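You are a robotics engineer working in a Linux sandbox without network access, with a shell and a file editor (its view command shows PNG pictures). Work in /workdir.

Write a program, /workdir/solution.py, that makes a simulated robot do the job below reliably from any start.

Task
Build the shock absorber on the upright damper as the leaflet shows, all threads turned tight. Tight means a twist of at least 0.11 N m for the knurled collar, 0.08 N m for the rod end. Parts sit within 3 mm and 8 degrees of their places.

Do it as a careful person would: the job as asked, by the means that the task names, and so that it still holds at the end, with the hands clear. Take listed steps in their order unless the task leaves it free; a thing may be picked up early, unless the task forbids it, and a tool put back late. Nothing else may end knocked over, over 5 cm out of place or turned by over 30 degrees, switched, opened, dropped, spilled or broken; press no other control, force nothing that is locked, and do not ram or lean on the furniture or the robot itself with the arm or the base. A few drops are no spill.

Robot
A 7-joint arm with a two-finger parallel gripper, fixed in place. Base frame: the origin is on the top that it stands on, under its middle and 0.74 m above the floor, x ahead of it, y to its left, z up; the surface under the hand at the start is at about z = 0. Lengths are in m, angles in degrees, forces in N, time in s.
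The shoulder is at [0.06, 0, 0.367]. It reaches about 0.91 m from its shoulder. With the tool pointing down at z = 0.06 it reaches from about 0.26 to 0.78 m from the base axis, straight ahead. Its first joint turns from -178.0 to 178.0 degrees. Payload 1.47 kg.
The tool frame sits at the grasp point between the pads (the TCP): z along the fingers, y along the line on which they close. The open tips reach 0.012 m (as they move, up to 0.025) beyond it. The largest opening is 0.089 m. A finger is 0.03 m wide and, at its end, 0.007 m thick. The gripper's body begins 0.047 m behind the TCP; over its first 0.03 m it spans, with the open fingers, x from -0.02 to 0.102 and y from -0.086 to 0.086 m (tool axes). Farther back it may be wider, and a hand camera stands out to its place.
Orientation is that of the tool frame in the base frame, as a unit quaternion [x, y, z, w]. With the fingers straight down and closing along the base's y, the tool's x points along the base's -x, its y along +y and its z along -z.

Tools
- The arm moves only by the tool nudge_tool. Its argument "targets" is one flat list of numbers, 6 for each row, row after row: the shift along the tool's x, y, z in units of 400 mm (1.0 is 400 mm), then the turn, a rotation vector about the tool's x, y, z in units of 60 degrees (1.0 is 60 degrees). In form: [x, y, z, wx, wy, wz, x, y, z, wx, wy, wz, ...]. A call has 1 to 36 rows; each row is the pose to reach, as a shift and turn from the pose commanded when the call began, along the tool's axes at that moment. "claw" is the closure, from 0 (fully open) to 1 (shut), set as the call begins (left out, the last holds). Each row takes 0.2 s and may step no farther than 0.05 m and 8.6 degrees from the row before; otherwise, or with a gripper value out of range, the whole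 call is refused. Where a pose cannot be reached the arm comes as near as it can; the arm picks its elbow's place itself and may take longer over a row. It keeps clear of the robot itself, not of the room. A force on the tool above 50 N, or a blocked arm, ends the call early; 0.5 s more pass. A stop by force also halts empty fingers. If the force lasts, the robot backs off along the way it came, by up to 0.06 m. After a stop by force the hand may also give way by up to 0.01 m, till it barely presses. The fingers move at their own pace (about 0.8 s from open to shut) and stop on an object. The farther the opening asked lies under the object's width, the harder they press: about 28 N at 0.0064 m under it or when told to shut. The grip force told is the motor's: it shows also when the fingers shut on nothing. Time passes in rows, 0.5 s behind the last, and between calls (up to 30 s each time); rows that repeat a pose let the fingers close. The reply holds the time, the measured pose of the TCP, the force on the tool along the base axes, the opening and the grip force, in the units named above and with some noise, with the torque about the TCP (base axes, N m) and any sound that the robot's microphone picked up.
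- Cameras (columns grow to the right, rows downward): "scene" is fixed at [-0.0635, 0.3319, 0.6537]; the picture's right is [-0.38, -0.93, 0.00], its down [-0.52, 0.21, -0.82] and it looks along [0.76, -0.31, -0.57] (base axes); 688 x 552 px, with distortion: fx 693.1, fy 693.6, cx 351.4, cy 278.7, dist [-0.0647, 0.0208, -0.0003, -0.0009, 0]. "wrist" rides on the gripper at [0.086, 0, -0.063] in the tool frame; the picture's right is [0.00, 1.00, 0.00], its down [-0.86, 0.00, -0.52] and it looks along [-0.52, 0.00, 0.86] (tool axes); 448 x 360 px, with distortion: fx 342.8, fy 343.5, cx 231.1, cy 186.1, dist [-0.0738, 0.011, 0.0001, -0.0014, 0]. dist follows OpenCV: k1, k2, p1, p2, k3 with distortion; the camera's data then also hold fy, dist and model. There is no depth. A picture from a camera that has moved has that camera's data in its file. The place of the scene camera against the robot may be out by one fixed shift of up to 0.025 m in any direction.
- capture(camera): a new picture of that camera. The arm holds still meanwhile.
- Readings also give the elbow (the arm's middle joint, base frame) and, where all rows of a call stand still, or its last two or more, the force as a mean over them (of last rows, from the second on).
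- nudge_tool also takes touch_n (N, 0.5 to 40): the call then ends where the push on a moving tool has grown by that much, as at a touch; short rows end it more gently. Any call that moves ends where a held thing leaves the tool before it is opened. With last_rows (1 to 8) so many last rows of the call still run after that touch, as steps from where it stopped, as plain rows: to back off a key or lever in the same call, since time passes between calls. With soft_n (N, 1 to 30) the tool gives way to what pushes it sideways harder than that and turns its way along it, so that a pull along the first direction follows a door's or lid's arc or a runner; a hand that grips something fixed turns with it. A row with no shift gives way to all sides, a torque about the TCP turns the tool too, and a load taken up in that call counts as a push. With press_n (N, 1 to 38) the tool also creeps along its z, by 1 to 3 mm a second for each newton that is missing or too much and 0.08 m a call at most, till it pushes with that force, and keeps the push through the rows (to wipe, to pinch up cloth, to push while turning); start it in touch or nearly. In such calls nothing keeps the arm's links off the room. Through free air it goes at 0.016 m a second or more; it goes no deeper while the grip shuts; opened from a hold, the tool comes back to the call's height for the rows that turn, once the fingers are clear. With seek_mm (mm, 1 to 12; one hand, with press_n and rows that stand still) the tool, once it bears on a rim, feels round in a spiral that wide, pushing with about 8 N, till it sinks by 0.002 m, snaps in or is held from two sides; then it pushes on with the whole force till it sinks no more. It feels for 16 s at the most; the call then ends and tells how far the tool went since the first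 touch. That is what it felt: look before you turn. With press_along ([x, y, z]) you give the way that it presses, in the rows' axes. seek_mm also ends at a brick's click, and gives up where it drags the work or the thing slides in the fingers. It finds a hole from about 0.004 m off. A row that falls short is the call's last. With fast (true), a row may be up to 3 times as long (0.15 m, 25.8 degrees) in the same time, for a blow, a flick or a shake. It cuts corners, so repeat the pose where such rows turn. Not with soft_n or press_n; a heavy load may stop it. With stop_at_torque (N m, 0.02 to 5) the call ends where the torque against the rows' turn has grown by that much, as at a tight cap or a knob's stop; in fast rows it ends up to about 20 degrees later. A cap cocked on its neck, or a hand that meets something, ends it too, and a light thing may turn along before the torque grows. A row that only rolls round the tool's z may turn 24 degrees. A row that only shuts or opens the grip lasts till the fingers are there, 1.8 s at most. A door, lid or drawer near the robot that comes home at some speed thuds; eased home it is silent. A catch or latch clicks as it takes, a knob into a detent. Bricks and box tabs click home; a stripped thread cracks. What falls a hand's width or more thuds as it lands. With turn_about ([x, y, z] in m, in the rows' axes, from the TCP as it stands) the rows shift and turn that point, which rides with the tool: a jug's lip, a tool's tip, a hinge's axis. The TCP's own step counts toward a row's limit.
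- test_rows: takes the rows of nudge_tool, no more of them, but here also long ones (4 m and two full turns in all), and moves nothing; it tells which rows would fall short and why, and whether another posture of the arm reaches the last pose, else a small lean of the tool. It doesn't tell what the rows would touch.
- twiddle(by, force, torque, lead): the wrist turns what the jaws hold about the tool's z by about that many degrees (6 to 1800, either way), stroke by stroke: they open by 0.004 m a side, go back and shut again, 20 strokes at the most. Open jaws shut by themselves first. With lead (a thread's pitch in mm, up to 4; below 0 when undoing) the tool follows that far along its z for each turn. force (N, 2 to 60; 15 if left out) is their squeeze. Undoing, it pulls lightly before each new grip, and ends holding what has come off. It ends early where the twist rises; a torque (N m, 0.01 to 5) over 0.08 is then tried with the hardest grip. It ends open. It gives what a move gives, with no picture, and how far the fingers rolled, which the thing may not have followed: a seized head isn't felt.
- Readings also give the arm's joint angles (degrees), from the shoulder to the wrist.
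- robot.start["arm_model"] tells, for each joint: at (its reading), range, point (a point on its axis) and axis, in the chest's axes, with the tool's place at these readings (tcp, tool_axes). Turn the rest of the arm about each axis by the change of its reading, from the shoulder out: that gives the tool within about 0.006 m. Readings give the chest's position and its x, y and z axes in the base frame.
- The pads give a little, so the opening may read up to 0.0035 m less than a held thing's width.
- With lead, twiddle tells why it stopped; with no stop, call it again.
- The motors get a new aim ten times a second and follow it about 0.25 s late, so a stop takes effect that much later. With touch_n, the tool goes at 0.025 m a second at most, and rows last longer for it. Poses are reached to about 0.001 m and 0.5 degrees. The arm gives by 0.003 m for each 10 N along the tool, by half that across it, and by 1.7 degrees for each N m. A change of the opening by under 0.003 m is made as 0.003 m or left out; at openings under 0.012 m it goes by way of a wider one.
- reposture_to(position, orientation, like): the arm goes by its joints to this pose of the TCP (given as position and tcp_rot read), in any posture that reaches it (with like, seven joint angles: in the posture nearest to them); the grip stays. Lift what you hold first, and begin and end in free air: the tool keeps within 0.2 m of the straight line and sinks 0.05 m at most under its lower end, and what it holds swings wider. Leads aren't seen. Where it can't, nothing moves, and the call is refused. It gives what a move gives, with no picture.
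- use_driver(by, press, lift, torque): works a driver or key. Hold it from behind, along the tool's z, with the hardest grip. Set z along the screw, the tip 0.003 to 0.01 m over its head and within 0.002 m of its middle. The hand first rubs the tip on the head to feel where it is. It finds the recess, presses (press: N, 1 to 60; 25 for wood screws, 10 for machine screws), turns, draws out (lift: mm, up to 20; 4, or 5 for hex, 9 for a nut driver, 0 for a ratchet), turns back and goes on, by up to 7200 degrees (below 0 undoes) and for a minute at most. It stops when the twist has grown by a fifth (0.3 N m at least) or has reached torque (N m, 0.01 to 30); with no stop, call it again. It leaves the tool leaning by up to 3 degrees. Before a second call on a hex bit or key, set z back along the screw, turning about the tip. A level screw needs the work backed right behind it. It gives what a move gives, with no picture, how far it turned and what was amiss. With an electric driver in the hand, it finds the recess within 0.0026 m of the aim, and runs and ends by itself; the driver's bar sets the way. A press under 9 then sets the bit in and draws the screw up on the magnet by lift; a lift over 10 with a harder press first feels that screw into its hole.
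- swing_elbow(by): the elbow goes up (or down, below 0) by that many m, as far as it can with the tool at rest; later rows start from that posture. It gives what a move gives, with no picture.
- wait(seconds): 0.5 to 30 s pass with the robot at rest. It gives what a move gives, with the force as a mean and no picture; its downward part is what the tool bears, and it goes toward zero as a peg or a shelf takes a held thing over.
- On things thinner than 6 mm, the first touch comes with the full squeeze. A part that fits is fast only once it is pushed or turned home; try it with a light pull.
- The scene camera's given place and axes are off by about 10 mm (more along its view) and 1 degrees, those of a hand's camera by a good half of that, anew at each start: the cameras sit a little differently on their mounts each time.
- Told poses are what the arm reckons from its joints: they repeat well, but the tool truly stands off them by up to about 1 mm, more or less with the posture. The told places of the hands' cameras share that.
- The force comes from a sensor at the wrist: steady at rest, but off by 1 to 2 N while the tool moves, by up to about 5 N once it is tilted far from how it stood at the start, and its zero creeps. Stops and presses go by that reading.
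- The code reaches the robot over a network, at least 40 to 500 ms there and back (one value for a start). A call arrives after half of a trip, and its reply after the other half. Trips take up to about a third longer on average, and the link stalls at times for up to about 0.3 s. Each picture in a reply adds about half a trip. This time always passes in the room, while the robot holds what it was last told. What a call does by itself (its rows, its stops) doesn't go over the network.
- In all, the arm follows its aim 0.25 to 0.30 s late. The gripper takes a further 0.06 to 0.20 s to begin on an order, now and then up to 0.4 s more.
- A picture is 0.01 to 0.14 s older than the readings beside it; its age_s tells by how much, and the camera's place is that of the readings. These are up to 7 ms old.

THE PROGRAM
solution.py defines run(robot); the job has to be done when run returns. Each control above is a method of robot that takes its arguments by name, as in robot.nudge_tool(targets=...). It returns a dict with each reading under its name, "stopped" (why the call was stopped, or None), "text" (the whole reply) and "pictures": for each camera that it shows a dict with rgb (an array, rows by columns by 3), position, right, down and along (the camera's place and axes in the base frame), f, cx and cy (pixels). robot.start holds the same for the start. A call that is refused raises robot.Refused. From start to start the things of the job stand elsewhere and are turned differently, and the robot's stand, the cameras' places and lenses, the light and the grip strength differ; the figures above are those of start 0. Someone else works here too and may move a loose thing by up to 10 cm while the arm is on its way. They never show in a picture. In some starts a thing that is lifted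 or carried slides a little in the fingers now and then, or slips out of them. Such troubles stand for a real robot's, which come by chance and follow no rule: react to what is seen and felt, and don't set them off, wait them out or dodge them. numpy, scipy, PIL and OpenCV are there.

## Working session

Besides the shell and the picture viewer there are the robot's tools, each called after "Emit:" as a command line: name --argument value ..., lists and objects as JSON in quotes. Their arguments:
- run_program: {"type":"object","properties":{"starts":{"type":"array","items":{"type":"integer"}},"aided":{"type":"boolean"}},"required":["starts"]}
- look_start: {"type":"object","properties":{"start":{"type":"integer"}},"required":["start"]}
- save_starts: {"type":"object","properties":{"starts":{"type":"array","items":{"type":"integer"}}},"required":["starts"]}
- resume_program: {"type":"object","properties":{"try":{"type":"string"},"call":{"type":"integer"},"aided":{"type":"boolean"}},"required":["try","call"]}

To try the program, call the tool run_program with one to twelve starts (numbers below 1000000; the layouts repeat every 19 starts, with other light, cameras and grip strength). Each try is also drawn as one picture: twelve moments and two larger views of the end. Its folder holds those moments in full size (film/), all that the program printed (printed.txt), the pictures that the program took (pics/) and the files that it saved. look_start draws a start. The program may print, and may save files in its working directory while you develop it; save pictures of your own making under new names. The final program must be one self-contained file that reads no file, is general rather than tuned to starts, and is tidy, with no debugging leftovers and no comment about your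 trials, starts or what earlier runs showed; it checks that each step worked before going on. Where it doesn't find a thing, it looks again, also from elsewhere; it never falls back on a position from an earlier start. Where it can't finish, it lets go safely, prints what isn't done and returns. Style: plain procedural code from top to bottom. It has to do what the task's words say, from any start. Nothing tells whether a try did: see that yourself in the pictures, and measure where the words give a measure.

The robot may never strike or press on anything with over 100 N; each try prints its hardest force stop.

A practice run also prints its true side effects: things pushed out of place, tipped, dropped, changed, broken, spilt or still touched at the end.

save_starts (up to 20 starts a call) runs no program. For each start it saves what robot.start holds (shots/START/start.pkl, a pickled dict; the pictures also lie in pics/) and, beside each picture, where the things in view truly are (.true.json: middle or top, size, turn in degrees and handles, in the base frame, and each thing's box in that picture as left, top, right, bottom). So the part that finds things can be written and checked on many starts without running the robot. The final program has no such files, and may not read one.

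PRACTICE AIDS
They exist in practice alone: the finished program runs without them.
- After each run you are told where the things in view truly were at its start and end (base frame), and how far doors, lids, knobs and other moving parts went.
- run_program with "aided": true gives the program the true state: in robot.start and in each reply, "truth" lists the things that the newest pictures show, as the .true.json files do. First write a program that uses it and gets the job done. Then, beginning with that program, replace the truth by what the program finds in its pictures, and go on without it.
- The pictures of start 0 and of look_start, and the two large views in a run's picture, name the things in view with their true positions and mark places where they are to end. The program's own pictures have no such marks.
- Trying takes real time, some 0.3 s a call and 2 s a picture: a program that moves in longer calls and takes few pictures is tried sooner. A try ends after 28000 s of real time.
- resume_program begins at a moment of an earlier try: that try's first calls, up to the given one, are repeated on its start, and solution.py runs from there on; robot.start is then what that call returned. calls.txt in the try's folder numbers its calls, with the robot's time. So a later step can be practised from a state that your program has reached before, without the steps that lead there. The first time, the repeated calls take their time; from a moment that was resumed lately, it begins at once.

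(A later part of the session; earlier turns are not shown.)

View /workdir/w/a.png

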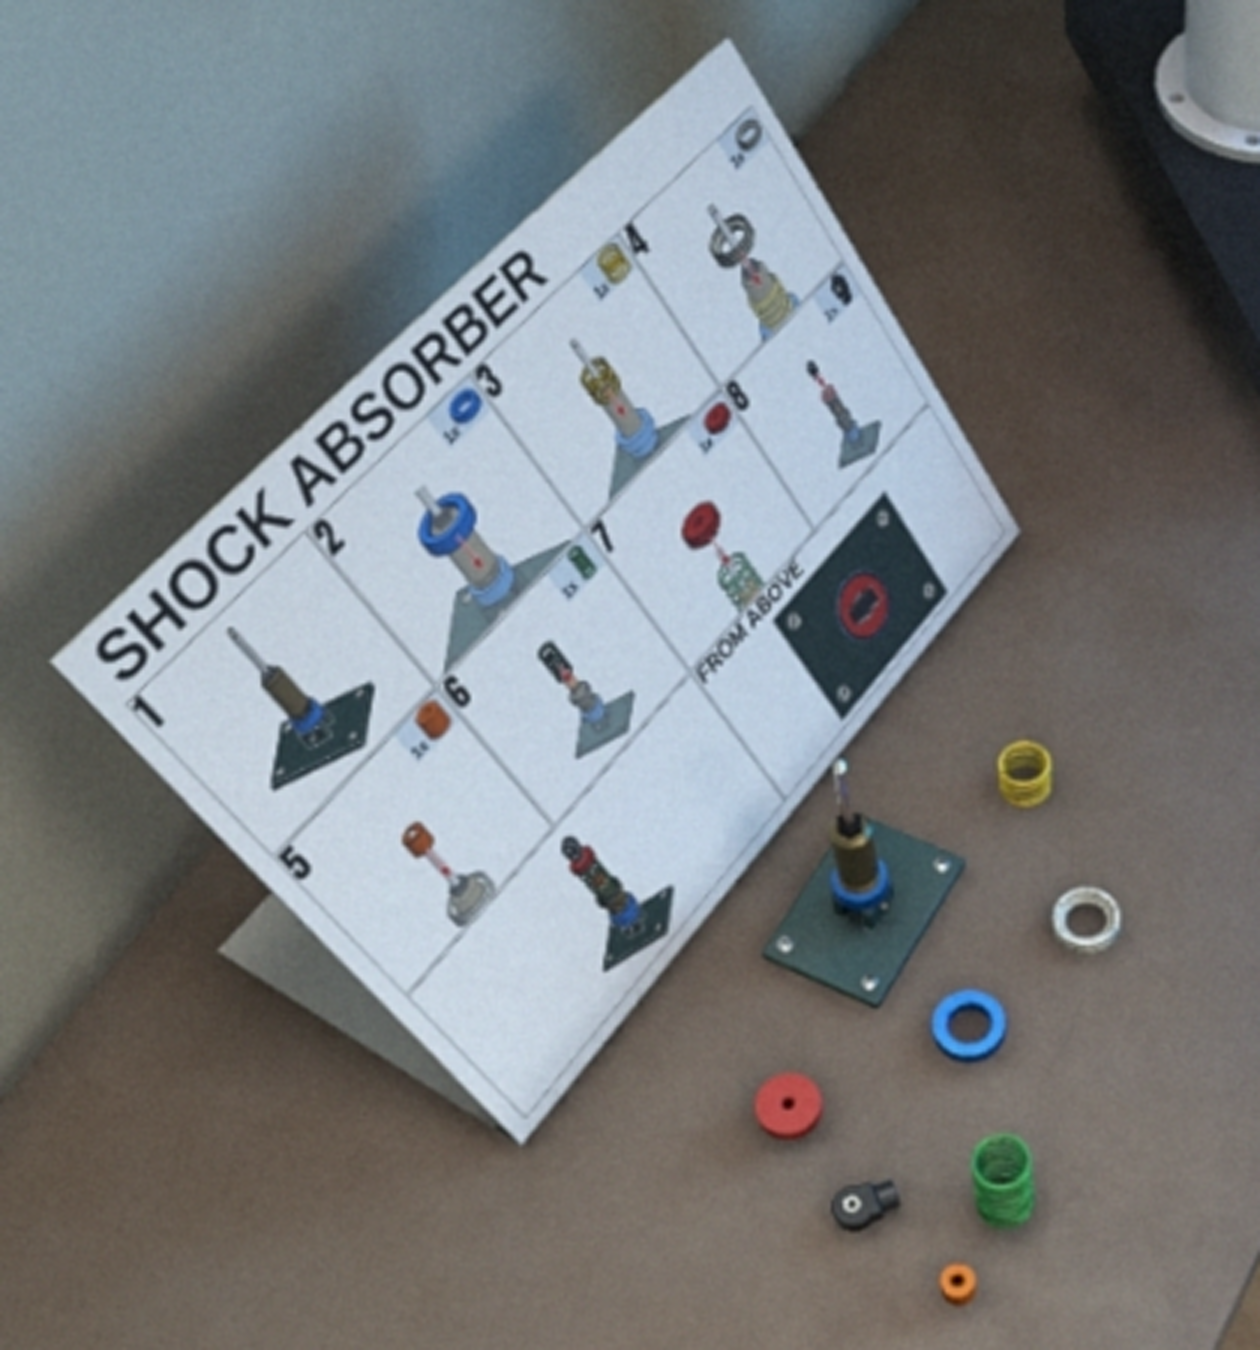

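```bash
mkdir -p /workdir/dev; cd /workdir; cat > dev/base.py <<'EOF'
import pickle
import numpy as np
import cv2
from scipy.spatial.transform import Rotation as Rot

S = {}
CAM_P = np.array([0.086, 0, -0.063])
CAM_R = np.array([[0, 1, 0], [-0.8555, 0, -0.5178], [-0.5178, 0, 0.8555]]).T
LOG = []

def note(r):
    S['r'] = r
    S['p'] = np.array(r['position'], float)
    S['R'] = Rot.from_quat(r['tcp_rot']).as_matrix()
    return r

def down(yaw):
    c, s = np.cos(np.radians(yaw)), np.sin(np.radians(yaw))
    return np.array([[c, s, 0], [s, -c, 0], [0, 0, -1.0]])

def rows_to(p0, R0, p, R, step=0.04, ang=8.0):
    d = R0.T @ (p - p0)
    w = Rot.from_matrix(R0.T @ R).as_rotvec(degrees=True)
    n = int(max(1, np.ceil(np.linalg.norm(d) / step), np.ceil(np.linalg.norm(w) / ang)))
    return [list(d * k / n / 0.4) + list(w * k / n / 60) for k in range(1, n + 1)]

def go(p, R=None, step=0.04, ang=8.0, hold=0, **kw):
    R = S['R'] if R is None else R
    p = np.array(p, float)
    while True:
        rows = rows_to(S['p'], S['R'], p, R, step, ang)
        last = len(rows) + hold <= 36
        rows = (rows + [rows[-1]] * hold)[:36]
        r = note(S['robot'].nudge_tool(targets=[float(v) for row in rows for v in row], **kw))
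        if last or r['stopped']:
            break
    print('go', np.round(p, 4), '->', r['position'], 'F', r['ft_force'], 'T', r['torque'], 'w', r['grip_width'], r['grasp_force'], 'j', r['joint angles'], r['stopped'], 't', r['time'])
    return r

def snap(name, cam='wrist'):
    r = S['robot'].capture(camera=cam)
    pic = r['pictures'][cam]
    pickle.dump(dict(r), open(name + '.pkl', 'wb'))
    cv2.imwrite(name + '.png', pic['rgb'][:, :, ::-1])
    return pic

def cam_pose(target, az, pitch, dist):
    """camera stands at azimuth az from the target, looks down by pitch"""
    a, e = np.radians(az), np.radians(pitch)
    back = np.array([np.cos(a) * np.cos(e), np.sin(a) * np.cos(e), np.sin(e)])
    along = -back
    right = np.cross(along, [0, 0, 1.0]); right /= np.linalg.norm(right)
    dn = np.cross(along, right)
    for sgn in (1, -1):
        Rc = np.array([sgn * right, sgn * dn, along]).T
        R = Rc @ CAM_R.T
        if R[:2, 0] @ back[:2] > 0:
            break
    R = Rot.from_matrix(R).as_matrix()
    return np.array(target) + back * dist - R @ CAM_P, R
EOF
cat > dev/e1.py <<'EOF'
def run(robot):
    S['robot'] = robot
    note(robot.start)
    r = go([0.40, -0.02, 0.36], down(180))
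    print(r.keys(), r['text'], r['pictures'].keys() if r.get('pictures') else None)
    go([0.5, 0.0, 0.34], down(135))
    go([0.53, 0.0, 0.33], down(90))
    snap('top')
    k = 0
    for (y, z) in [(-0.245, 0.2), (-0.205, 0.135), (-0.16, 0.06)]:
        for x in ([0.68, 0.58, 0.48, 0.38] if k != 4 else [0.38, 0.48, 0.58, 0.68]):
            if z > 0.1:
                p, R = cam_pose([x, y, z], 90, 45, 0.17)
            else:
                p, R = cam_pose([x, y, z], 90, 55, 0.24)
            go(p, R)
            snap('leaf%02d' % k)
            k += 1
EOF
cat dev/base.py dev/e1.py > solution.py
```

```text
(no output)
```

Emit:
run_program --starts '[0]' --aided true

```text
start 0: the program ran to its end; ended at 18 s after 28 calls; force stops 0; side effects: none; picture: runs/003_start0/film.png
truly, at the start (base frame, m): short spring middle [0.599, -0.086, 0.011], turned 87.0 degrees; spring divider middle [0.512, 0.079, 0.005], turned -142.0 degrees; bump stop middle [0.387, 0.057, 0.007], turned 68.0 degrees; long spring middle [0.672, 0.147, 0.024], turned 160.0 degrees; spring cup middle [0.676, 0.072, 0.006], turned 105.0 degrees; knurled collar middle [0.582, 0.12, 0.005], turned -11.0 degrees; rod end middle [0.456, 0.036, 0.006], turned -103.0 degrees; leaflet middle [0.531, -0.219, 0.133], turned -180.0 degrees
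truly, at the end (base frame, m): short spring middle [0.599, -0.086, 0.011], turned 87.0 degrees; leaflet middle [0.531, -0.219, 0.133], turned -180.0 degrees
ition: [-0.0, 0.0, 0.3669]
chest axes: [[1.0, 0.0, 0.0], [0.0, 1.0, 0.0], [0.0, 0.0, 1.0]] None
go [0.5  0.   0.34] -> [0.4999, -0.0007, 0.3389] F [0.0, 0.2, 0.2] T [-0.04, 0.01, 0.0] w 0.0888 0.1 j [-108.1, -78.0, 63.3, 115.2, 66.9, 108.0, 175.3] None t 4.5
go [0.53 0.   0.33] -> [0.5038, 0.0012, 0.3385] F [0.1, 0.1, 0.2] T [-0.01, 0.01, 0.0] w 0.0888 0.0 j [-128.6, -105.4, 43.2, 112.6, 87.5, 138.5, 175.5] None t 6.3
go [ 0.68   -0.2233  0.2796] -> [0.5045, 0.0001, 0.3388] F [0.1, 0.0, 0.3] T [0.0, 0.01, 0.0] w 0.0888 0.0 j [-130.4, -106.7, 41.6, 112.5, 89.0, 140.4, 175.3] None t 7.2
go [ 0.58   -0.2233  0.2796] -> [0.5039, -0.0009, 0.3376] F [0.1, 0.0, 0.4] T [-0.01, 0.0, 0.0] w 0.0888 0.1 j [-132.5, -108.5, 39.6, 112.7, 90.8, 142.7, 175.2] None t 8.1
go [ 0.48   -0.2233  0.2796] -> [0.5032, -0.0061, 0.3354] F [0.1, 0.0, 0.3] T [0.01, 0.0, 0.0] w 0.0888 0.1 j [-133.8, -109.8, 38.6, 113.0, 91.5, 143.6, 175.0] None t 9.0
go [ 0.38   -0.2233  0.2796] -> [0.4368, -0.1217, 0.307] F [0.2, -0.1, 0.1] T [0.03, 0.04, -0.01] w 0.0888 0.0 j [-135.7, -115.8, 44.6, 128.3, 83.9, 133.2, 175.1] None t 10.5
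go [ 0.38   -0.1833  0.2146] -> [0.4333, -0.1242, 0.3037] F [0.2, 0.0, 0.0] T [0.0, 0.01, 0.01] w 0.0888 0.1 j [-134.9, -115.8, 45.7, 129.2, 83.4, 132.2, 175.3] None t 11.5
go [ 0.48   -0.1833  0.2146] -> [0.4336, -0.1257, 0.3025] F [0.2, 0.0, 0.0] T [0.0, 0.03, 0.0] w 0.0888 0.0 j [-134.9, -115.8, 45.9, 129.1, 83.7, 132.1, 175.3] None t 12.4
go [ 0.58   -0.1833  0.2146] -> [0.4342, -0.127, 0.3026] F [0.1, -0.1, -0.1] T [0.02, 0.02, 0.01] w 0.0888 0.1 j [-135.1, -115.7, 46.0, 129.0, 83.7, 131.9, 175.2] None t 13.3
go [ 0.68   -0.1833  0.2146] -> [0.4347, -0.1284, 0.3015] F [0.1, -0.4, -0.1] T [0.06, 0.02, 0.0] w 0.0888 0.0 j [-135.2, -115.8, 46.2, 129.0, 84.0, 131.8, 175.2] None t 14.2
go [ 0.68   -0.1123  0.1995] -> [0.4368, -0.1291, 0.3016] F [0.1, -0.1, 0.0] T [0.01, 0.0, 0.0] w 0.0888 0.0 j [-135.3, -115.6, 46.3, 128.6, 84.2, 131.6, 175.4] None t 15.1
go [ 0.58   -0.1123  0.1995] -> [0.4369, -0.1291, 0.3015] F [0.0, -0.5, 0.1] T [0.07, -0.01, 0.02] w 0.0888 0.0 j [-135.5, -115.3, 46.4, 128.1, 83.9, 131.8, 175.3] None t 15.9
go [ 0.48   -0.1123  0.1995] -> [0.4368, -0.129, 0.3004] F [0.0, -0.1, 0.1] T [0.02, 0.0, 0.0] w 0.0888 0.0 j [-135.4, -115.4, 46.5, 128.3, 84.0, 131.7, 175.4] None t 16.8
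go [ 0.38   -0.1123  0.1995] -> [0.4343, -0.1291, 0.2974] F [-0.1, -0.2, 0.2] T [0.04, 0.0, 0.0] w 0.0888 0.1 j [-135.1, -115.6, 47.0, 129.0, 84.2, 131.8, 175.6] None t 17.7
```

```bash
cd /workdir; ls runs/003_start0 runs/003_start0/* | head -80; head -30 runs/003_start0/printed.txt; cat runs/003_start0/calls.txt | head; cat > dev/kin.py <<'EOF'

def fk(q):
    m = S['model']
    R, t = np.eye(3), np.zeros(3)
    pts, axes = [], []
    for a, c, d in zip(np.array(m['axis']), np.array(m['point']), np.radians(np.array(q) - m['at'])):
        pts.append(R @ c + t); axes.append(R @ a)
        Q = Rot.from_rotvec(a / np.linalg.norm(a) * d).as_matrix()
        t = t + R @ (c - Q @ c)
        R = R @ Q
    o = S['chest']
    return R @ m['tcp'] + t + o, R @ np.array(m['tool_axes']).T, np.array(pts) + o, np.array(axes)

def ik(p, R, q0=None):
    az = np.degrees(np.arctan2(p[1], p[0]))
    if q0 is None:
        w = p - R[:, 2] * 0.2
        az = np.degrees(np.arctan2(w[1], w[0]))
        yaw = np.degrees(np.arctan2(R[0, 1], -R[1, 1]))
        q0 = [az, 10, 0, 90, 0, 80, (az - yaw + 180) % 360 - 180]
    q = np.array(q0, float)
    for it in range(100):
        p1, R1, pts, axes = fk(q)
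        e = np.r_[p - p1, 0.3 * Rot.from_matrix(R @ R1.T).as_rotvec()]
        J = np.vstack([np.cross(axes, p1 - pts).T, 0.3 * axes.T])
        Ji = J.T @ np.linalg.inv(J @ J.T + 1e-5 * np.eye(6))
        null = np.zeros(7); null[2] = -0.3 * np.radians(q[2])
        dq = Ji @ e + (np.eye(7) - Ji @ J) @ null
        q += np.degrees(dq) * min(1, 0.3 / (np.abs(dq).max() + 1e-9))
        if np.abs(dq).max() < 1e-4:
            break
    return q, np.linalg.norm(e)

def repost(p, R):
    p = np.array(p, float)
    q, e = ik(p, R)
    r = note(S['robot'].reposture_to(position=[float(v) for v in p], orientation=[float(v) for v in Rot.from_matrix(R).as_quat()], like=[float(v) for v in q]))
    print('repost', np.round(q), '->', r['position'], r['joint angles'], r['stopped'], r['time'])

def begin(robot):
    S['robot'] = robot
    note(robot.start)
    S['model'] = robot.start.get('arm_model') or pickle.load(open('/workdir/shots/0/start.pkl','rb'))['arm_model']
    S['chest'] = np.array(robot.start['chest position'])
EOF
cat > dev/t.py <<'EOF'
exec(open('dev/base.py').read()); exec(open('dev/kin.py').read())
s=pickle.load(open('shots/0/start.pkl','rb'))
S['model']=s['arm_model']; S['chest']=np.array(s['chest position'])
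np.set_printoptions(precision=4,suppress=True)
print(fk([0]*7))
for i in range(19):
    s=pickle.load(open(f'shots/{i}/start.pkl','rb'))
    print(i, s['joint angles'], fk(s['joint angles'])[0]-s['position'], s['chest position'])
for yaw in (0,90,-90):
    print(ik(np.array([.5,0,.2]),down(yaw)))
print(ik(np.array([.78,0,.05]),down(0)))
print(ik(np.array([.2,0,.05]),down(0)))
EOF
python3 dev/t.py
```

```text
runs/003_start0/calls.txt
runs/003_start0/film.png
runs/003_start0/leaf00.pkl
runs/003_start0/leaf00.png
runs/003_start0/leaf01.pkl
runs/003_start0/leaf01.png
runs/003_start0/leaf02.pkl
runs/003_start0/leaf02.png
runs/003_start0/leaf03.pkl
runs/003_start0/leaf03.png
runs/003_start0/leaf04.pkl
runs/003_start0/leaf04.png
runs/003_start0/leaf05.pkl
runs/003_start0/leaf05.png
runs/003_start0/leaf06.pkl
runs/003_start0/leaf06.png
runs/003_start0/leaf07.pkl
runs/003_start0/leaf07.png
runs/003_start0/leaf08.pkl
runs/003_start0/leaf08.png
runs/003_start0/leaf09.pkl
runs/003_start0/leaf09.png
runs/003_start0/leaf10.pkl
runs/003_start0/leaf10.png
runs/003_start0/leaf11.pkl
runs/003_start0/leaf11.png
runs/003_start0/printed.txt
runs/003_start0/solution.py
runs/003_start0/top.pkl
runs/003_start0/top.png

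runs/003_start0:
calls.txt
film
film.png
leaf00.pkl
leaf00.png
leaf01.pkl
leaf01.png
leaf02.pkl
leaf02.png
leaf03.pkl
leaf03.png
leaf04.pkl
leaf04.png
leaf05.pkl
leaf05.png
leaf06.pkl
leaf06.png
leaf07.pkl
leaf07.png
leaf08.pkl
leaf08.png
leaf09.pkl
leaf09.png
leaf10.pkl
leaf10.png
leaf11.pkl
leaf11.png
pics
printed.txt
solution.py
top.pkl
top.png

runs/003_start0/film:
00_0s.png
01_0s.png
02_6s.png
03_6s.png
04_6s.png
05_12s.png
06_12s.png
07_17s.png
08_17s.png
09_17s.png
10_18s.png
11_18s.png

runs/003_start0/pics:
go [ 0.4  -0.02  0.36] -> [0.4005, -0.0208, 0.3601] F [0.0, 0.0, 0.4] T [0.0, 0.01, 0.0] w 0.0888 0.2 j [-37.4, -30.5, 28.4, 136.2, 14.7, 71.7, 162.8] None t 2.6
dict_keys(['stopped', 'text', 'time', 'position', 'tcp_rot', 'ft_force', 'torque', 'grip_width', 'grasp_force', 'joint angles', 'elbow', "joints allow a turn about the tool's z of", 'chest position', 'chest axes', 'truth', 'pictures']) time: 2.6
position: [0.4005, -0.0208, 0.3601]
tcp_rot: [-0.001, 1.0, 0.0, 0.0]
ft_force: [0.0, 0.0, 0.4]
torque: [0.0, 0.01, 0.0]
grip_width: 0.0888
grasp_force: 0.2
joint angles: [-37.4, -30.5, 28.4, 136.2, 14.7, 71.7, 162.8]
elbow: [-0.011, 0.0859, 0.643]
joints allow a turn about the tool's z of: [70.0, -360.0]
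chest position: [-0.0, 0.0, 0.3669]
chest axes: [[1.0, 0.0, 0.0], [0.0, 1.0, 0.0], [0.0, 0.0, 1.0]] None
go [0.5  0.   0.34] -> [0.4999, -0.0007, 0.3389] F [0.0, 0.2, 0.2] T [-0.04, 0.01, 0.0] w 0.0888 0.1 j [-108.1, -78.0, 63.3, 115.2, 66.9, 108.0, 175.3] None t 4.5
go [0.53 0.   0.33] -> [0.5038, 0.0012, 0.3385] F [0.1, 0.1, 0.2] T [-0.01, 0.01, 0.0] w 0.0888 0.0 j [-128.6, -105.4, 43.2, 112.6, 87.5, 138.5, 175.5] None t 6.3
go [ 0.68   -0.2233  0.2796] -> [0.5045, 0.0001, 0.3388] F [0.1, 0.0, 0.3] T [0.0, 0.01, 0.0] w 0.0888 0.0 j [-130.4, -106.7, 41.6, 112.5, 89.0, 140.4, 175.3] None t 7.2
go [ 0.58   -0.2233  0.2796] -> [0.5039, -0.0009, 0.3376] F [0.1, 0.0, 0.4] T [-0.01, 0.0, 0.0] w 0.0888 0.1 j [-132.5, -108.5, 39.6, 112.7, 90.8, 142.7, 175.2] None t 8.1
go [ 0.48   -0.2233  0.2796] -> [0.5032, -0.0061, 0.3354] F [0.1, 0.0, 0.3] T [0.01, 0.0, 0.0] w 0.0888 0.1 j [-133.8, -109.8, 38.6, 113.0, 91.5, 143.6, 175.0] None t 9.0
go [ 0.38   -0.2233  0.2796] -> [0.4368, -0.1217, 0.307] F [0.2, -0.1, 0.1] T [0.03, 0.04, -0.01] w 0.0888 0.0 j [-135.7, -115.8, 44.6, 128.3, 83.9, 133.2, 175.1] None t 10.5
go [ 0.38   -0.1833  0.2146] -> [0.4333, -0.1242, 0.3037] F [0.2, 0.0, 0.0] T [0.0, 0.01, 0.01] w 0.0888 0.1 j [-134.9, -115.8, 45.7, 129.2, 83.4, 132.2, 175.3] None t 11.5
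go [ 0.48   -0.1833  0.2146] -> [0.4336, -0.1257, 0.3025] F [0.2, 0.0, 0.0] T [0.0, 0.03, 0.0] w 0.0888 0.0 j [-134.9, -115.8, 45.9, 129.1, 83.7, 132.1, 175.3] None t 12.4
go [ 0.58   -0.1833  0.2146] -> [0.4342, -0.127, 0.3026] F [0.1, -0.1, -0.1] T [0.02, 0.02, 0.01] w 0.0888 0.1 j [-135.1, -115.7, 46.0, 129.0, 83.7, 131.9, 175.2] None t 13.3
go [ 0.68   -0.1833  0.2146] -> [0.4347, -0.1284, 0.3015] F [0.1, -0.4, -0.1] T [0.06, 0.02, 0.0] w 0.0888 0.0 j [-135.2, -115.8, 46.2, 129.0, 84.0, 131.8, 175.2] None t 14.2
go [ 0.68   -0.1123  0.1995] -> [0.4368, -0.1291, 0.3016] F [0.1, -0.1, 0.0] T [0.01, 0.0, 0.0] w 0.0888 0.0 j [-135.3, -115.6, 46.3, 128.6, 84.2, 131.6, 175.4] None t 15.1
go [ 0.58   -0.1123  0.1995] -> [0.4369, -0.1291, 0.3015] F [0.0, -0.5, 0.1] T [0.07, -0.01, 0.02] w 0.0888 0.0 j [-135.5, -115.3, 46.4, 128.1, 83.9, 131.8, 175.3] None t 15.9
go [ 0.48   -0.1123  0.1995] -> [0.4368, -0.129, 0.3004] F [0.0, -0.1, 0.1] T [0.02, 0.0, 0.0] w 0.0888 0.0 j [-135.4, -115.4, 46.5, 128.3, 84.0, 131.7, 175.4] None t 16.8
go [ 0.38   -0.1123  0.1995] -> [0.4343, -0.1291, 0.2974] F [-0.1, -0.2, 0.2] T [0.04, 0.0, 0.0] w 0.0888 0.1 j [-135.1, -115.6, 47.0, 129.0, 84.2, 131.8, 175.6] None t 17.7
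1 2.6 s nudge_tool
2 4.5 s nudge_tool
3 6.3 s nudge_tool
4 6.4 s capture
5 7.2 s nudge_tool
6 7.2 s capture
7 8.1 s nudge_tool
8 8.1 s capture
9 9.0 s nudge_tool
10 9.1 s capture
(array([-0.0409, -0.    ,  1.2493]), array([[-1.    ,  0.0001,  0.    ],
       [-0.0001, -1.    , -0.0001],
       [ 0.    , -0.0001,  1.    ]]), array([[ 0.06  ,  0.    ,  0.3669],
       [ 0.06  ,  0.    ,  0.3669],
       [ 0.06  , -0.    ,  0.6599],
       [ 0.1125, -0.    ,  0.66  ],
       [ 0.035 ,  0.    ,  1.0026],
       [ 0.035 ,  0.    ,  1.0026],
       [-0.0409, -0.    ,  1.0995]]), array([[ 0.    ,  0.    ,  1.    ],
       [ 0.0001,  1.    ,  0.    ],
       [-0.    , -0.0001,  1.    ],
       [ 0.    ,  1.    ,  0.    ],
       [-0.    , -0.0001,  1.    ],
       [-0.    ,  1.    ,  0.0001],
       [ 0.    , -0.0001,  1.    ]]))
0 [-50.1, -24.9, 5.9, 138.4, 2.7, 66.3, 134.0] [0.0003 0.0004 0.0004] [-0.0, 0.0, 0.3669]
1 [55.2, -36.2, -24.5, 148.2, -15.6, 66.3, -138.5] [ 0.     -0.0002 -0.0002] [-0.0002, 0.0001, 0.3669]
2 [-54.1, -30.4, 14.2, 145.7, 7.9, 64.1, 134.7] [-0.0002 -0.0002  0.0002] [-0.0001, 0.0, 0.3671]
3 [49.7, -5.3, 6.2, 116.3, 0.6, 68.9, -124.4] [-0.0004  0.0002  0.0002] [0.0002, -0.0002, 0.367]
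4 [-72.4, 1.8, -0.7, 99.8, 0.0, 78.3, 106.8] [ 0.0006 -0.0003  0.0002] [0.0001, 0.0, 0.367]
5 [-58.4, -19.5, 4.8, 131.5, 1.7, 67.9, 125.4] [-0.0002 -0.0001  0.0001] [0.0, -0.0001, 0.3669]
6 [44.0, -12.0, -7.5, 124.7, -1.7, 67.2, -142.7] [-0.0001 -0.0001 -0.0001] [0.0001, -0.0001, 0.3669]
7 [68.6, -44.8, -46.1, 132.7, -30.8, 83.0, -143.7] [-0.0002  0.0001 -0.0001] [-0.0001, 0.0, 0.367]
8 [-30.0, 0.0, 0.2, 105.4, 0.0, 74.6, 150.2] [0.0001 0.0005 0.0003] [0.0001, 0.0001, 0.3671]
9 [78.6, 1.7, 6.6, 105.6, -0.2, 72.7, -94.8] [-0.0008  0.0002 -0.0005] [-0.0001, 0.0001, 0.367]
10 [-93.9, -50.8, 65.8, 124.6, 45.4, 84.3, 135.1] [ 0.0002 -0.0003  0.0001] [-0.0, 0.0001, 0.3669]
11 [-100.4, -50.8, 66.2, 124.4, 45.3, 84.3, 128.9] [ 0.0001  0.0001 -0.0003] [0.0002, -0.0001, 0.367]
12 [-54.1, -28.3, 5.1, 140.5, 2.6, 67.7, 129.4] [ 0.0001  0.0003 -0.0001] [0.0, -0.0, 0.3671]
13 [75.2, -41.8, -54.9, 118.0, -33.0, 89.4, -151.1] [-0.0003 -0.0007 -0.0001] [-0.0001, -0.0001, 0.3671]
14 [-91.8, -16.0, 5.6, 135.3, 1.8, 60.6, 92.7] [ 0.0001 -0.0001 -0.0001] [-0.0002, 0.0, 0.367]
15 [84.4, -42.1, -58.0, 120.4, -34.8, 86.1, -142.7] [ 0.     -0.0003 -0.0001] [-0.0001, 0.0001, 0.3671]
16 [-103.8, -53.6, 67.4, 125.6, 48.3, 84.6, 125.1] [-0.0002 -0.0004 -0.0002] [-0.0001, -0.0001, 0.367]
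17 [101.2, -26.7, -67.7, 119.5, -25.8, 73.1, -136.1] [-0.0001 -0.0001 -0.0003] [-0.0002, 0.0, 0.367]
18 [-82.4, 8.7, -2.7, 92.3, 0.4, 79.0, 94.8] [-0.0001  0.0003  0.0004] [0.0001, 0.0002, 0.367]
(array([  0.0004,   5.4779,   0.0014, 133.354 ,  -0.0045,  41.1672,
        -0.0069]), np.float64(5.347698965157765e-08))
(array([  0.0023,   5.4829,   0.0021, 133.3476,  -0.0046,  41.1687,
       -90.0042]), np.float64(5.3375274932094935e-08))
(array([  0.0033,   5.4746,   0.0024, 133.3583,  -0.0047,  41.1662,
        89.9972]), np.float64(5.355021599787342e-08))
(array([ 0.0043, 82.388 ,  0.0009, 29.6858, -0.0072, 67.9253, -0.0078]), np.float64(6.295931057112061e-07))
(array([  0.0054,  10.4431,  -0.0111, 188.952 ,  -0.009 , -19.396 ,
        -0.0048]), np.float64(1.7693086639970863e-07))
```

```bash
cd /workdir; sed -i 's/az = np.degrees(np.arctan2(w\[1\], w\[0\]))/az = np.degrees(np.arctan2(w[1], w[0] - 0.06))/' dev/kin.py
cat > dev/e1.py <<'EOF'
def run(robot):
    begin(robot)
    repost([0.50, 0.0, 0.36], down(90))
    snap('top')
    k = 0
    for (y, z) in [(-0.245, 0.2), (-0.205, 0.135), (-0.16, 0.06)]:
        for x in ([0.68, 0.58, 0.48, 0.38] if k != 4 else [0.38, 0.48, 0.58, 0.68]):
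            if z > 0.1:
                p, R = cam_pose([x, y, z], 90, 45, 0.17)
            else:
                p, R = cam_pose([x, y, z], 90, 55, 0.24)
            go(p, R)
            snap('leaf%02d' % k)
            k += 1
EOF
cat dev/base.py dev/kin.py dev/e1.py > solution.py
```

```text
(no output)
```

Emit:
run_program --starts '[0]' --aided true

```text
start 0: the program ran to its end; ended at 22 s after 26 calls; force stops 0; side effects: none; picture: runs/004_start0/film.png
truly, at the start (base frame, m): short spring middle [0.599, -0.086, 0.011], turned 87.0 degrees; spring divider middle [0.512, 0.079, 0.005], turned -142.0 degrees; bump stop middle [0.387, 0.057, 0.007], turned 68.0 degrees; long spring middle [0.672, 0.147, 0.024], turned 160.0 degrees; spring cup middle [0.676, 0.072, 0.006], turned 105.0 degrees; knurled collar middle [0.582, 0.12, 0.005], turned -11.0 degrees; rod end middle [0.456, 0.036, 0.006], turned -103.0 degrees; leaflet middle [0.531, -0.219, 0.133], turned -180.0 degrees
truly, at the end (base frame, m): short spring middle [0.599, -0.086, 0.011], turned 87.0 degrees; spring divider middle [0.512, 0.079, 0.005], turned -142.0 degrees; bump stop middle [0.387, 0.057, 0.007], turned 68.0 degrees; long spring middle [0.672, 0.147, 0.024], turned 160.0 degrees; spring cup middle [0.676, 0.072, 0.006], turned 105.0 degrees; knurled collar middle [0.582, 0.12, 0.005], turned -11.0 degrees; rod end middle [0.456, 0.036, 0.006], turned -103.0 degrees; leaflet middle [0.531, -0.219, 0.133], turned -180.0 degrees
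repost [  0.  -7.   0. 119.  -0.  68. -90.] -> [0.5003, -0.0001, 0.3597] [-2.4, -6.6, 2.4, 118.8, 0.1, 68.0, -90.1] None 5.2
go [ 0.68   -0.2233  0.2796] -> [0.6808, -0.2229, 0.2794] F [0.0, 0.2, 0.1] T [-0.01, -0.01, 0.0] w 0.0888 0.0 j [-10.0, 37.5, -8.2, 74.2, -8.8, 65.0, -102.9] None t 7.5
go [ 0.58   -0.2233  0.2796] -> [0.5789, -0.2229, 0.2791] F [-0.3, -0.2, -0.1] T [0.04, -0.03, 0.02] w 0.0888 0.0 j [-10.3, 17.4, -9.6, 105.0, -12.4, 53.7, -102.4] None t 8.7
go [ 0.48   -0.2233  0.2796] -> [0.4799, -0.2238, 0.2797] F [0.4, -0.3, 0.2] T [0.05, 0.06, -0.01] w 0.0888 0.1 j [-11.6, 0.6, -11.6, 126.4, -17.2, 48.6, -102.3] None t 10.0
go [ 0.38   -0.2233  0.2796] -> [0.3794, -0.2226, 0.28] F [0.3, -0.2, 0.3] T [0.04, 0.05, -0.01] w 0.0888 0.1 j [-14.7, -17.1, -14.2, 144.1, -22.5, 47.9, -104.2] None t 11.3
go [ 0.38   -0.1833  0.2146] -> [0.3813, -0.1832, 0.2151] F [0.1, -0.5, 0.1] T [0.07, 0.01, 0.01] w 0.0888 0.1 j [-13.5, -11.8, -11.6, 151.3, -25.0, 37.2, -94.9] None t 12.4
go [ 0.48   -0.1833  0.2146] -> [0.4797, -0.1827, 0.2146] F [0.4, -0.5, -0.1] T [0.05, 0.05, -0.01] w 0.0888 0.0 j [-10.1, 4.9, -9.2, 133.0, -19.1, 39.4, -94.6] None t 13.7
go [ 0.58   -0.1833  0.2146] -> [0.5801, -0.1835, 0.2144] F [0.0, -0.4, -0.1] T [0.05, -0.01, 0.0] w 0.0888 0.0 j [-8.9, 20.7, -6.9, 111.3, -15.7, 45.4, -94.7] None t 15.2
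go [ 0.68   -0.1833  0.2146] -> [0.6798, -0.1827, 0.2144] F [-0.1, -0.3, 0.2] T [0.05, -0.02, 0.0] w 0.0888 0.1 j [-8.6, 38.7, -5.0, 82.5, -12.7, 56.7, -95.4] None t 16.4
go [ 0.68   -0.1123  0.1995] -> [0.6795, -0.1134, 0.2] F [-0.1, -0.1, -0.2] T [0.02, -0.01, 0.0] w 0.0888 0.1 j [-9.9, 37.9, 0.9, 84.9, -5.1, 56.8, -96.7] None t 17.7
go [ 0.58   -0.1123  0.1995] -> [0.5794, -0.1115, 0.1992] F [0.2, -0.2, 0.2] T [0.04, 0.02, 0.0] w 0.0888 0.0 j [-11.7, 20.1, 0.8, 113.4, -5.6, 45.8, -96.9] None t 19.1
go [ 0.48   -0.1123  0.1995] -> [0.4807, -0.1125, 0.1997] F [-0.2, -0.1, -0.2] T [0.02, -0.02, 0.0] w 0.0888 0.1 j [-13.6, 4.3, -0.1, 135.3, -5.7, 39.7, -99.3] None t 20.5
go [ 0.38   -0.1123  0.1995] -> [0.3799, -0.1126, 0.1989] F [0.0, 0.0, 0.1] T [0.02, 0.01, -0.01] w 0.0888 0.1 j [-15.4, -13.1, -2.5, 154.7, -6.7, 37.4, -102.6] None t 21.8
```

```bash
cd /workdir; cat > dev/mont.py <<'EOF'
import sys,cv2,numpy as np,os
# usage: mont.py out cols scale files...
out,cols,sc=sys.argv[1],int(sys.argv[2]),float(sys.argv[3])
ims=[]
for f in sys.argv[4:]:
    im=cv2.imread(f)
    im=cv2.resize(im,None,fx=sc,fy=sc,interpolation=cv2.INTER_CUBIC if sc>=1 else cv2.INTER_AREA)
    if ims: im=cv2.resize(im,ims[0].shape[1::-1])
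    cv2.putText(im,os.path.basename(f)[:-4],(3,14),0,0.5,(0,255,255),1)
    ims.append(im)
while len(ims)%cols: ims.append(ims[0]*0)
cv2.imwrite(out,np.vstack([np.hstack(ims[i:i+cols]) for i in range(0,len(ims),cols)]))
EOF
R=runs/004_start0; python3 dev/mont.py w/a.png 4 1 $R/leaf0[0-3].png $R/leaf0{7,6,5,4}.png $R/leaf08.png $R/leaf09.png $R/leaf1?.png
```

```text
(no output)
```

View /workdir/w/a.png

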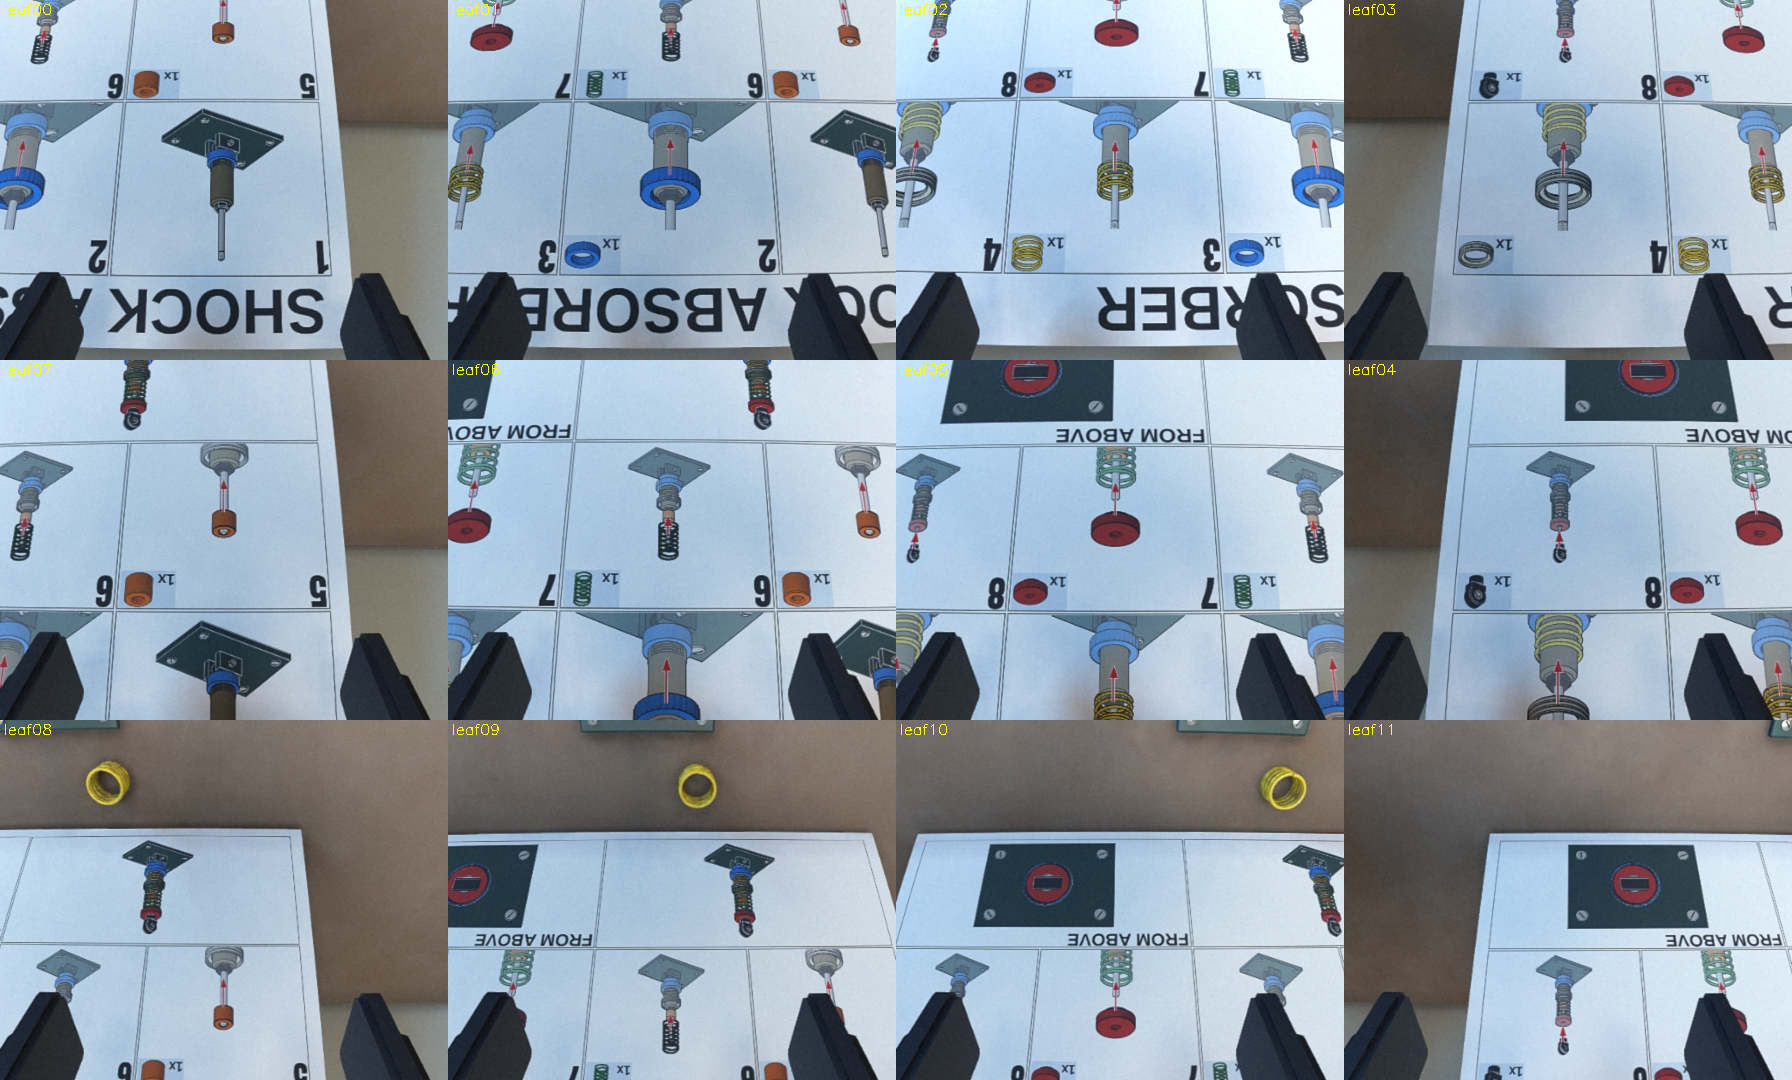

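```bash
cd /workdir; python3 -c "
import cv2,numpy as np
R='runs/004_start0/'
def c(n,x,y,w=150,h=180):
    im=cv2.imread(R+n+'.png')[max(0,y-h//2):max(0,y-h//2)+h,x-w//2:x+w//2]
    return cv2.resize(im[::-1,::-1],None,fx=3,fy=3,interpolation=cv2.INTER_CUBIC)
a=np.hstack([c('leaf00',222,185),c('leaf01',222,185),c('leaf02',222,185),c('leaf03',222,185)])
b=np.hstack([c('leaf07',222,160),c('leaf05',222,160),c('leaf04',222,160),c('leaf08',152,160)])
cv2.imwrite('w/a.png',np.vstack([a,b]))
"
cat > dev/e2.py <<'EOF'
def run(robot):
    begin(robot)
    repost([0.50, 0.0, 0.36], down(90))
    D = np.array([0.555, -0.02, 0.0])
    go([0.555, 0.03, 0.25], down(90))
    snap('a0')
    go([0.555, -0.02, 0.2], down(90))
    snap('a1')
    go([0.555, -0.02, 0.2], down(0))
    snap('a2')
    go([0.555, -0.02, 0.25], down(90))
    k = 0
    for pitch, dist, z in [(40, 0.2, 0.08), (20, 0.2, 0.08), (0, 0.2, 0.11), (0, 0.16, 0.11),(20, 0.16, 0.07)]:
        p, R = cam_pose(D + [0, 0, z], 90, pitch, dist)
        print(p)
        if k == 0:
            go(p + [0, 0.03, 0.08], R)
        go(p, R)
        snap('b%d' % k); k += 1
EOF
cat dev/base.py dev/kin.py dev/e2.py > solution.py
cat > dev/t.py <<'EOF'
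exec(open('dev/base.py').read()); exec(open('dev/kin.py').read())
np.set_printoptions(precision=4,suppress=True)
s=pickle.load(open('shots/0/start.pkl','rb'))
def ray(pic,u,v):
    K=np.array([[pic['f'],0,pic['cx']],[0,pic['fy'],pic['cy']],[0,0,1]])
    x,y=cv2.undistortPoints(np.array([[[u,v]]],float),K,np.array(pic['dist']))[0,0]
    return pic['position'], pic['along']+x*pic['right']+y*pic['down']
def at(pic,u,v,z):
    o,d=ray(pic,u,v); return o+d*(z-o[2])/d[2]
pic=s['pictures']['scene']
print(at(pic,410,367,0.004), at(pic,361,409,0.005))
D=np.array([0.555,-0.02,0])
for pitch, dist, z in [(40, 0.2, 0.08), (20, 0.2, 0.08), (0, 0.2, 0.11), (0, 0.16, 0.11),(20, 0.16, 0.07)]:
    print(cam_pose(D + [0, 0, z], 90, pitch, dist))
EOF
python3 dev/t.py
```

```text
[ 0.5792 -0.0196  0.004 ] [0.5291 0.076  0.005 ]
(array([0.555 , 0.0315, 0.1767]), array([[ 0.    ,  1.    ,  0.    ],
       [ 0.9466, -0.    , -0.3225],
       [-0.3225,  0.    , -0.9466]]))
(array([0.555 , 0.0895, 0.0763]), array([[ 0.   , -1.   , -0.   ],
       [ 0.194,  0.   , -0.981],
       [ 0.981, -0.   ,  0.194]]))
(array([0.555 , 0.0816, 0.069 ]), array([[ 0.    , -1.    , -0.    ],
       [ 0.5178,  0.    , -0.8555],
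       [ 0.8555,  0.    ,  0.5178]]))
(array([0.555 , 0.0416, 0.069 ]), array([[ 0.    , -1.    , -0.    ],
       [ 0.5178,  0.    , -0.8555],
       [ 0.8555,  0.    ,  0.5178]]))
(array([0.555 , 0.0519, 0.0526]), array([[ 0.   , -1.   , -0.   ],
       [ 0.194,  0.   , -0.981],
       [ 0.981, -0.   ,  0.194]]))
```

View /workdir/w/a.png

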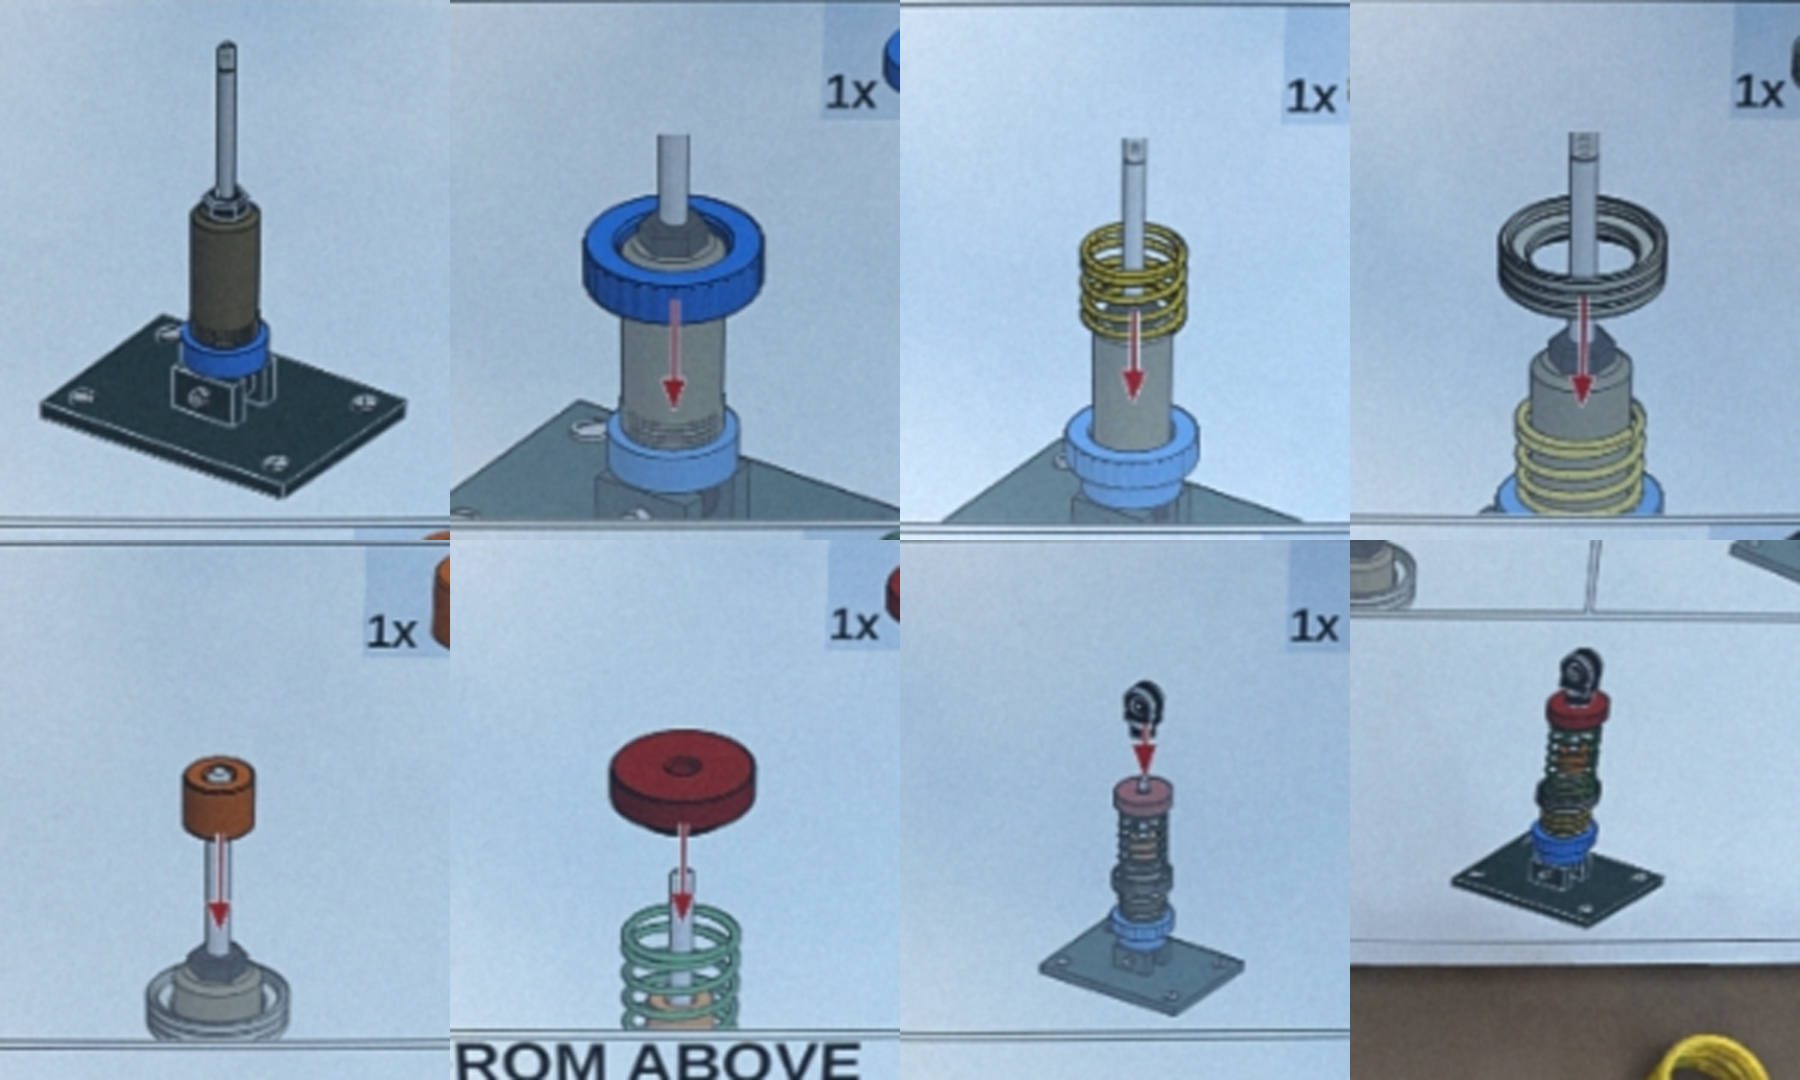

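```bash
cd /workdir; python3 - <<'EOF'
s=open('dev/base.py').read()
s=s.replace("""    for sgn in (1, -1):
        Rc = np.array([sgn * right, sgn * dn, along]).T
        R = Rc @ CAM_R.T
        if R[:2, 0] @ back[:2] > 0:
            break
""","""    R = np.array([-right, -dn, along]).T @ CAM_R.T
""")
open('dev/base.py','w').write(s)
EOF
cat > dev/e2.py <<'EOF'
def run(robot):
    begin(robot)
    repost([0.50, 0.0, 0.36], down(90))
    D = np.array([0.56, -0.02, 0.0])
    go([0.56, 0.03, 0.25], down(90))
    snap('a0')
    go([0.56, -0.02, 0.2], down(90))
    snap('a1')
    go([0.56, 0.0, 0.2], down(0))
    snap('a2')
    go([0.56, -0.0, 0.25], down(90))
    k = 0
    for az, pitch, dist, z in [(90, 40, 0.2, 0.08), (90, 20, 0.2, 0.08), (90, 10, 0.16, 0.10),(90, 20, 0.16, 0.07), (60, 20, 0.16, 0.07), (60, 10, 0.16, 0.10), (20, 20, 0.16, 0.07)]:
        p, R = cam_pose(D + [0, 0, z], az, pitch, dist)
        if k == 0:
            go(p + [0, 0.03, 0.08], R)
        go(p, R)
        snap('b%d' % k); k += 1
EOF
cat dev/base.py dev/kin.py dev/e2.py > solution.py; python3 dev/t.py
```

```text
[ 0.5792 -0.0196  0.004 ] [0.5291 0.076  0.005 ]
(array([0.555 , 0.0315, 0.1767]), array([[ 0.    ,  1.    ,  0.    ],
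       [ 0.9466, -0.    , -0.3225],
       [-0.3225,  0.    , -0.9466]]))
(array([0.555 , 0.0614, 0.1532]), array([[ 0.    ,  1.    ,  0.    ],
       [ 0.7792,  0.    , -0.6268],
       [-0.6268,  0.    , -0.7792]]))
(array([0.555 , 0.0816, 0.151 ]), array([[ 0.    ,  1.    ,  0.    ],
       [ 0.5178,  0.    , -0.8555],
       [-0.8555,  0.    , -0.5178]]))
(array([0.555 , 0.0416, 0.151 ]), array([[ 0.    ,  1.    ,  0.    ],
       [ 0.5178,  0.    , -0.8555],
       [-0.8555,  0.    , -0.5178]]))
(array([0.555 , 0.0239, 0.1295]), array([[ 0.    ,  1.    ,  0.    ],
       [ 0.7792,  0.    , -0.6268],
       [-0.6268,  0.    , -0.7792]]))
```

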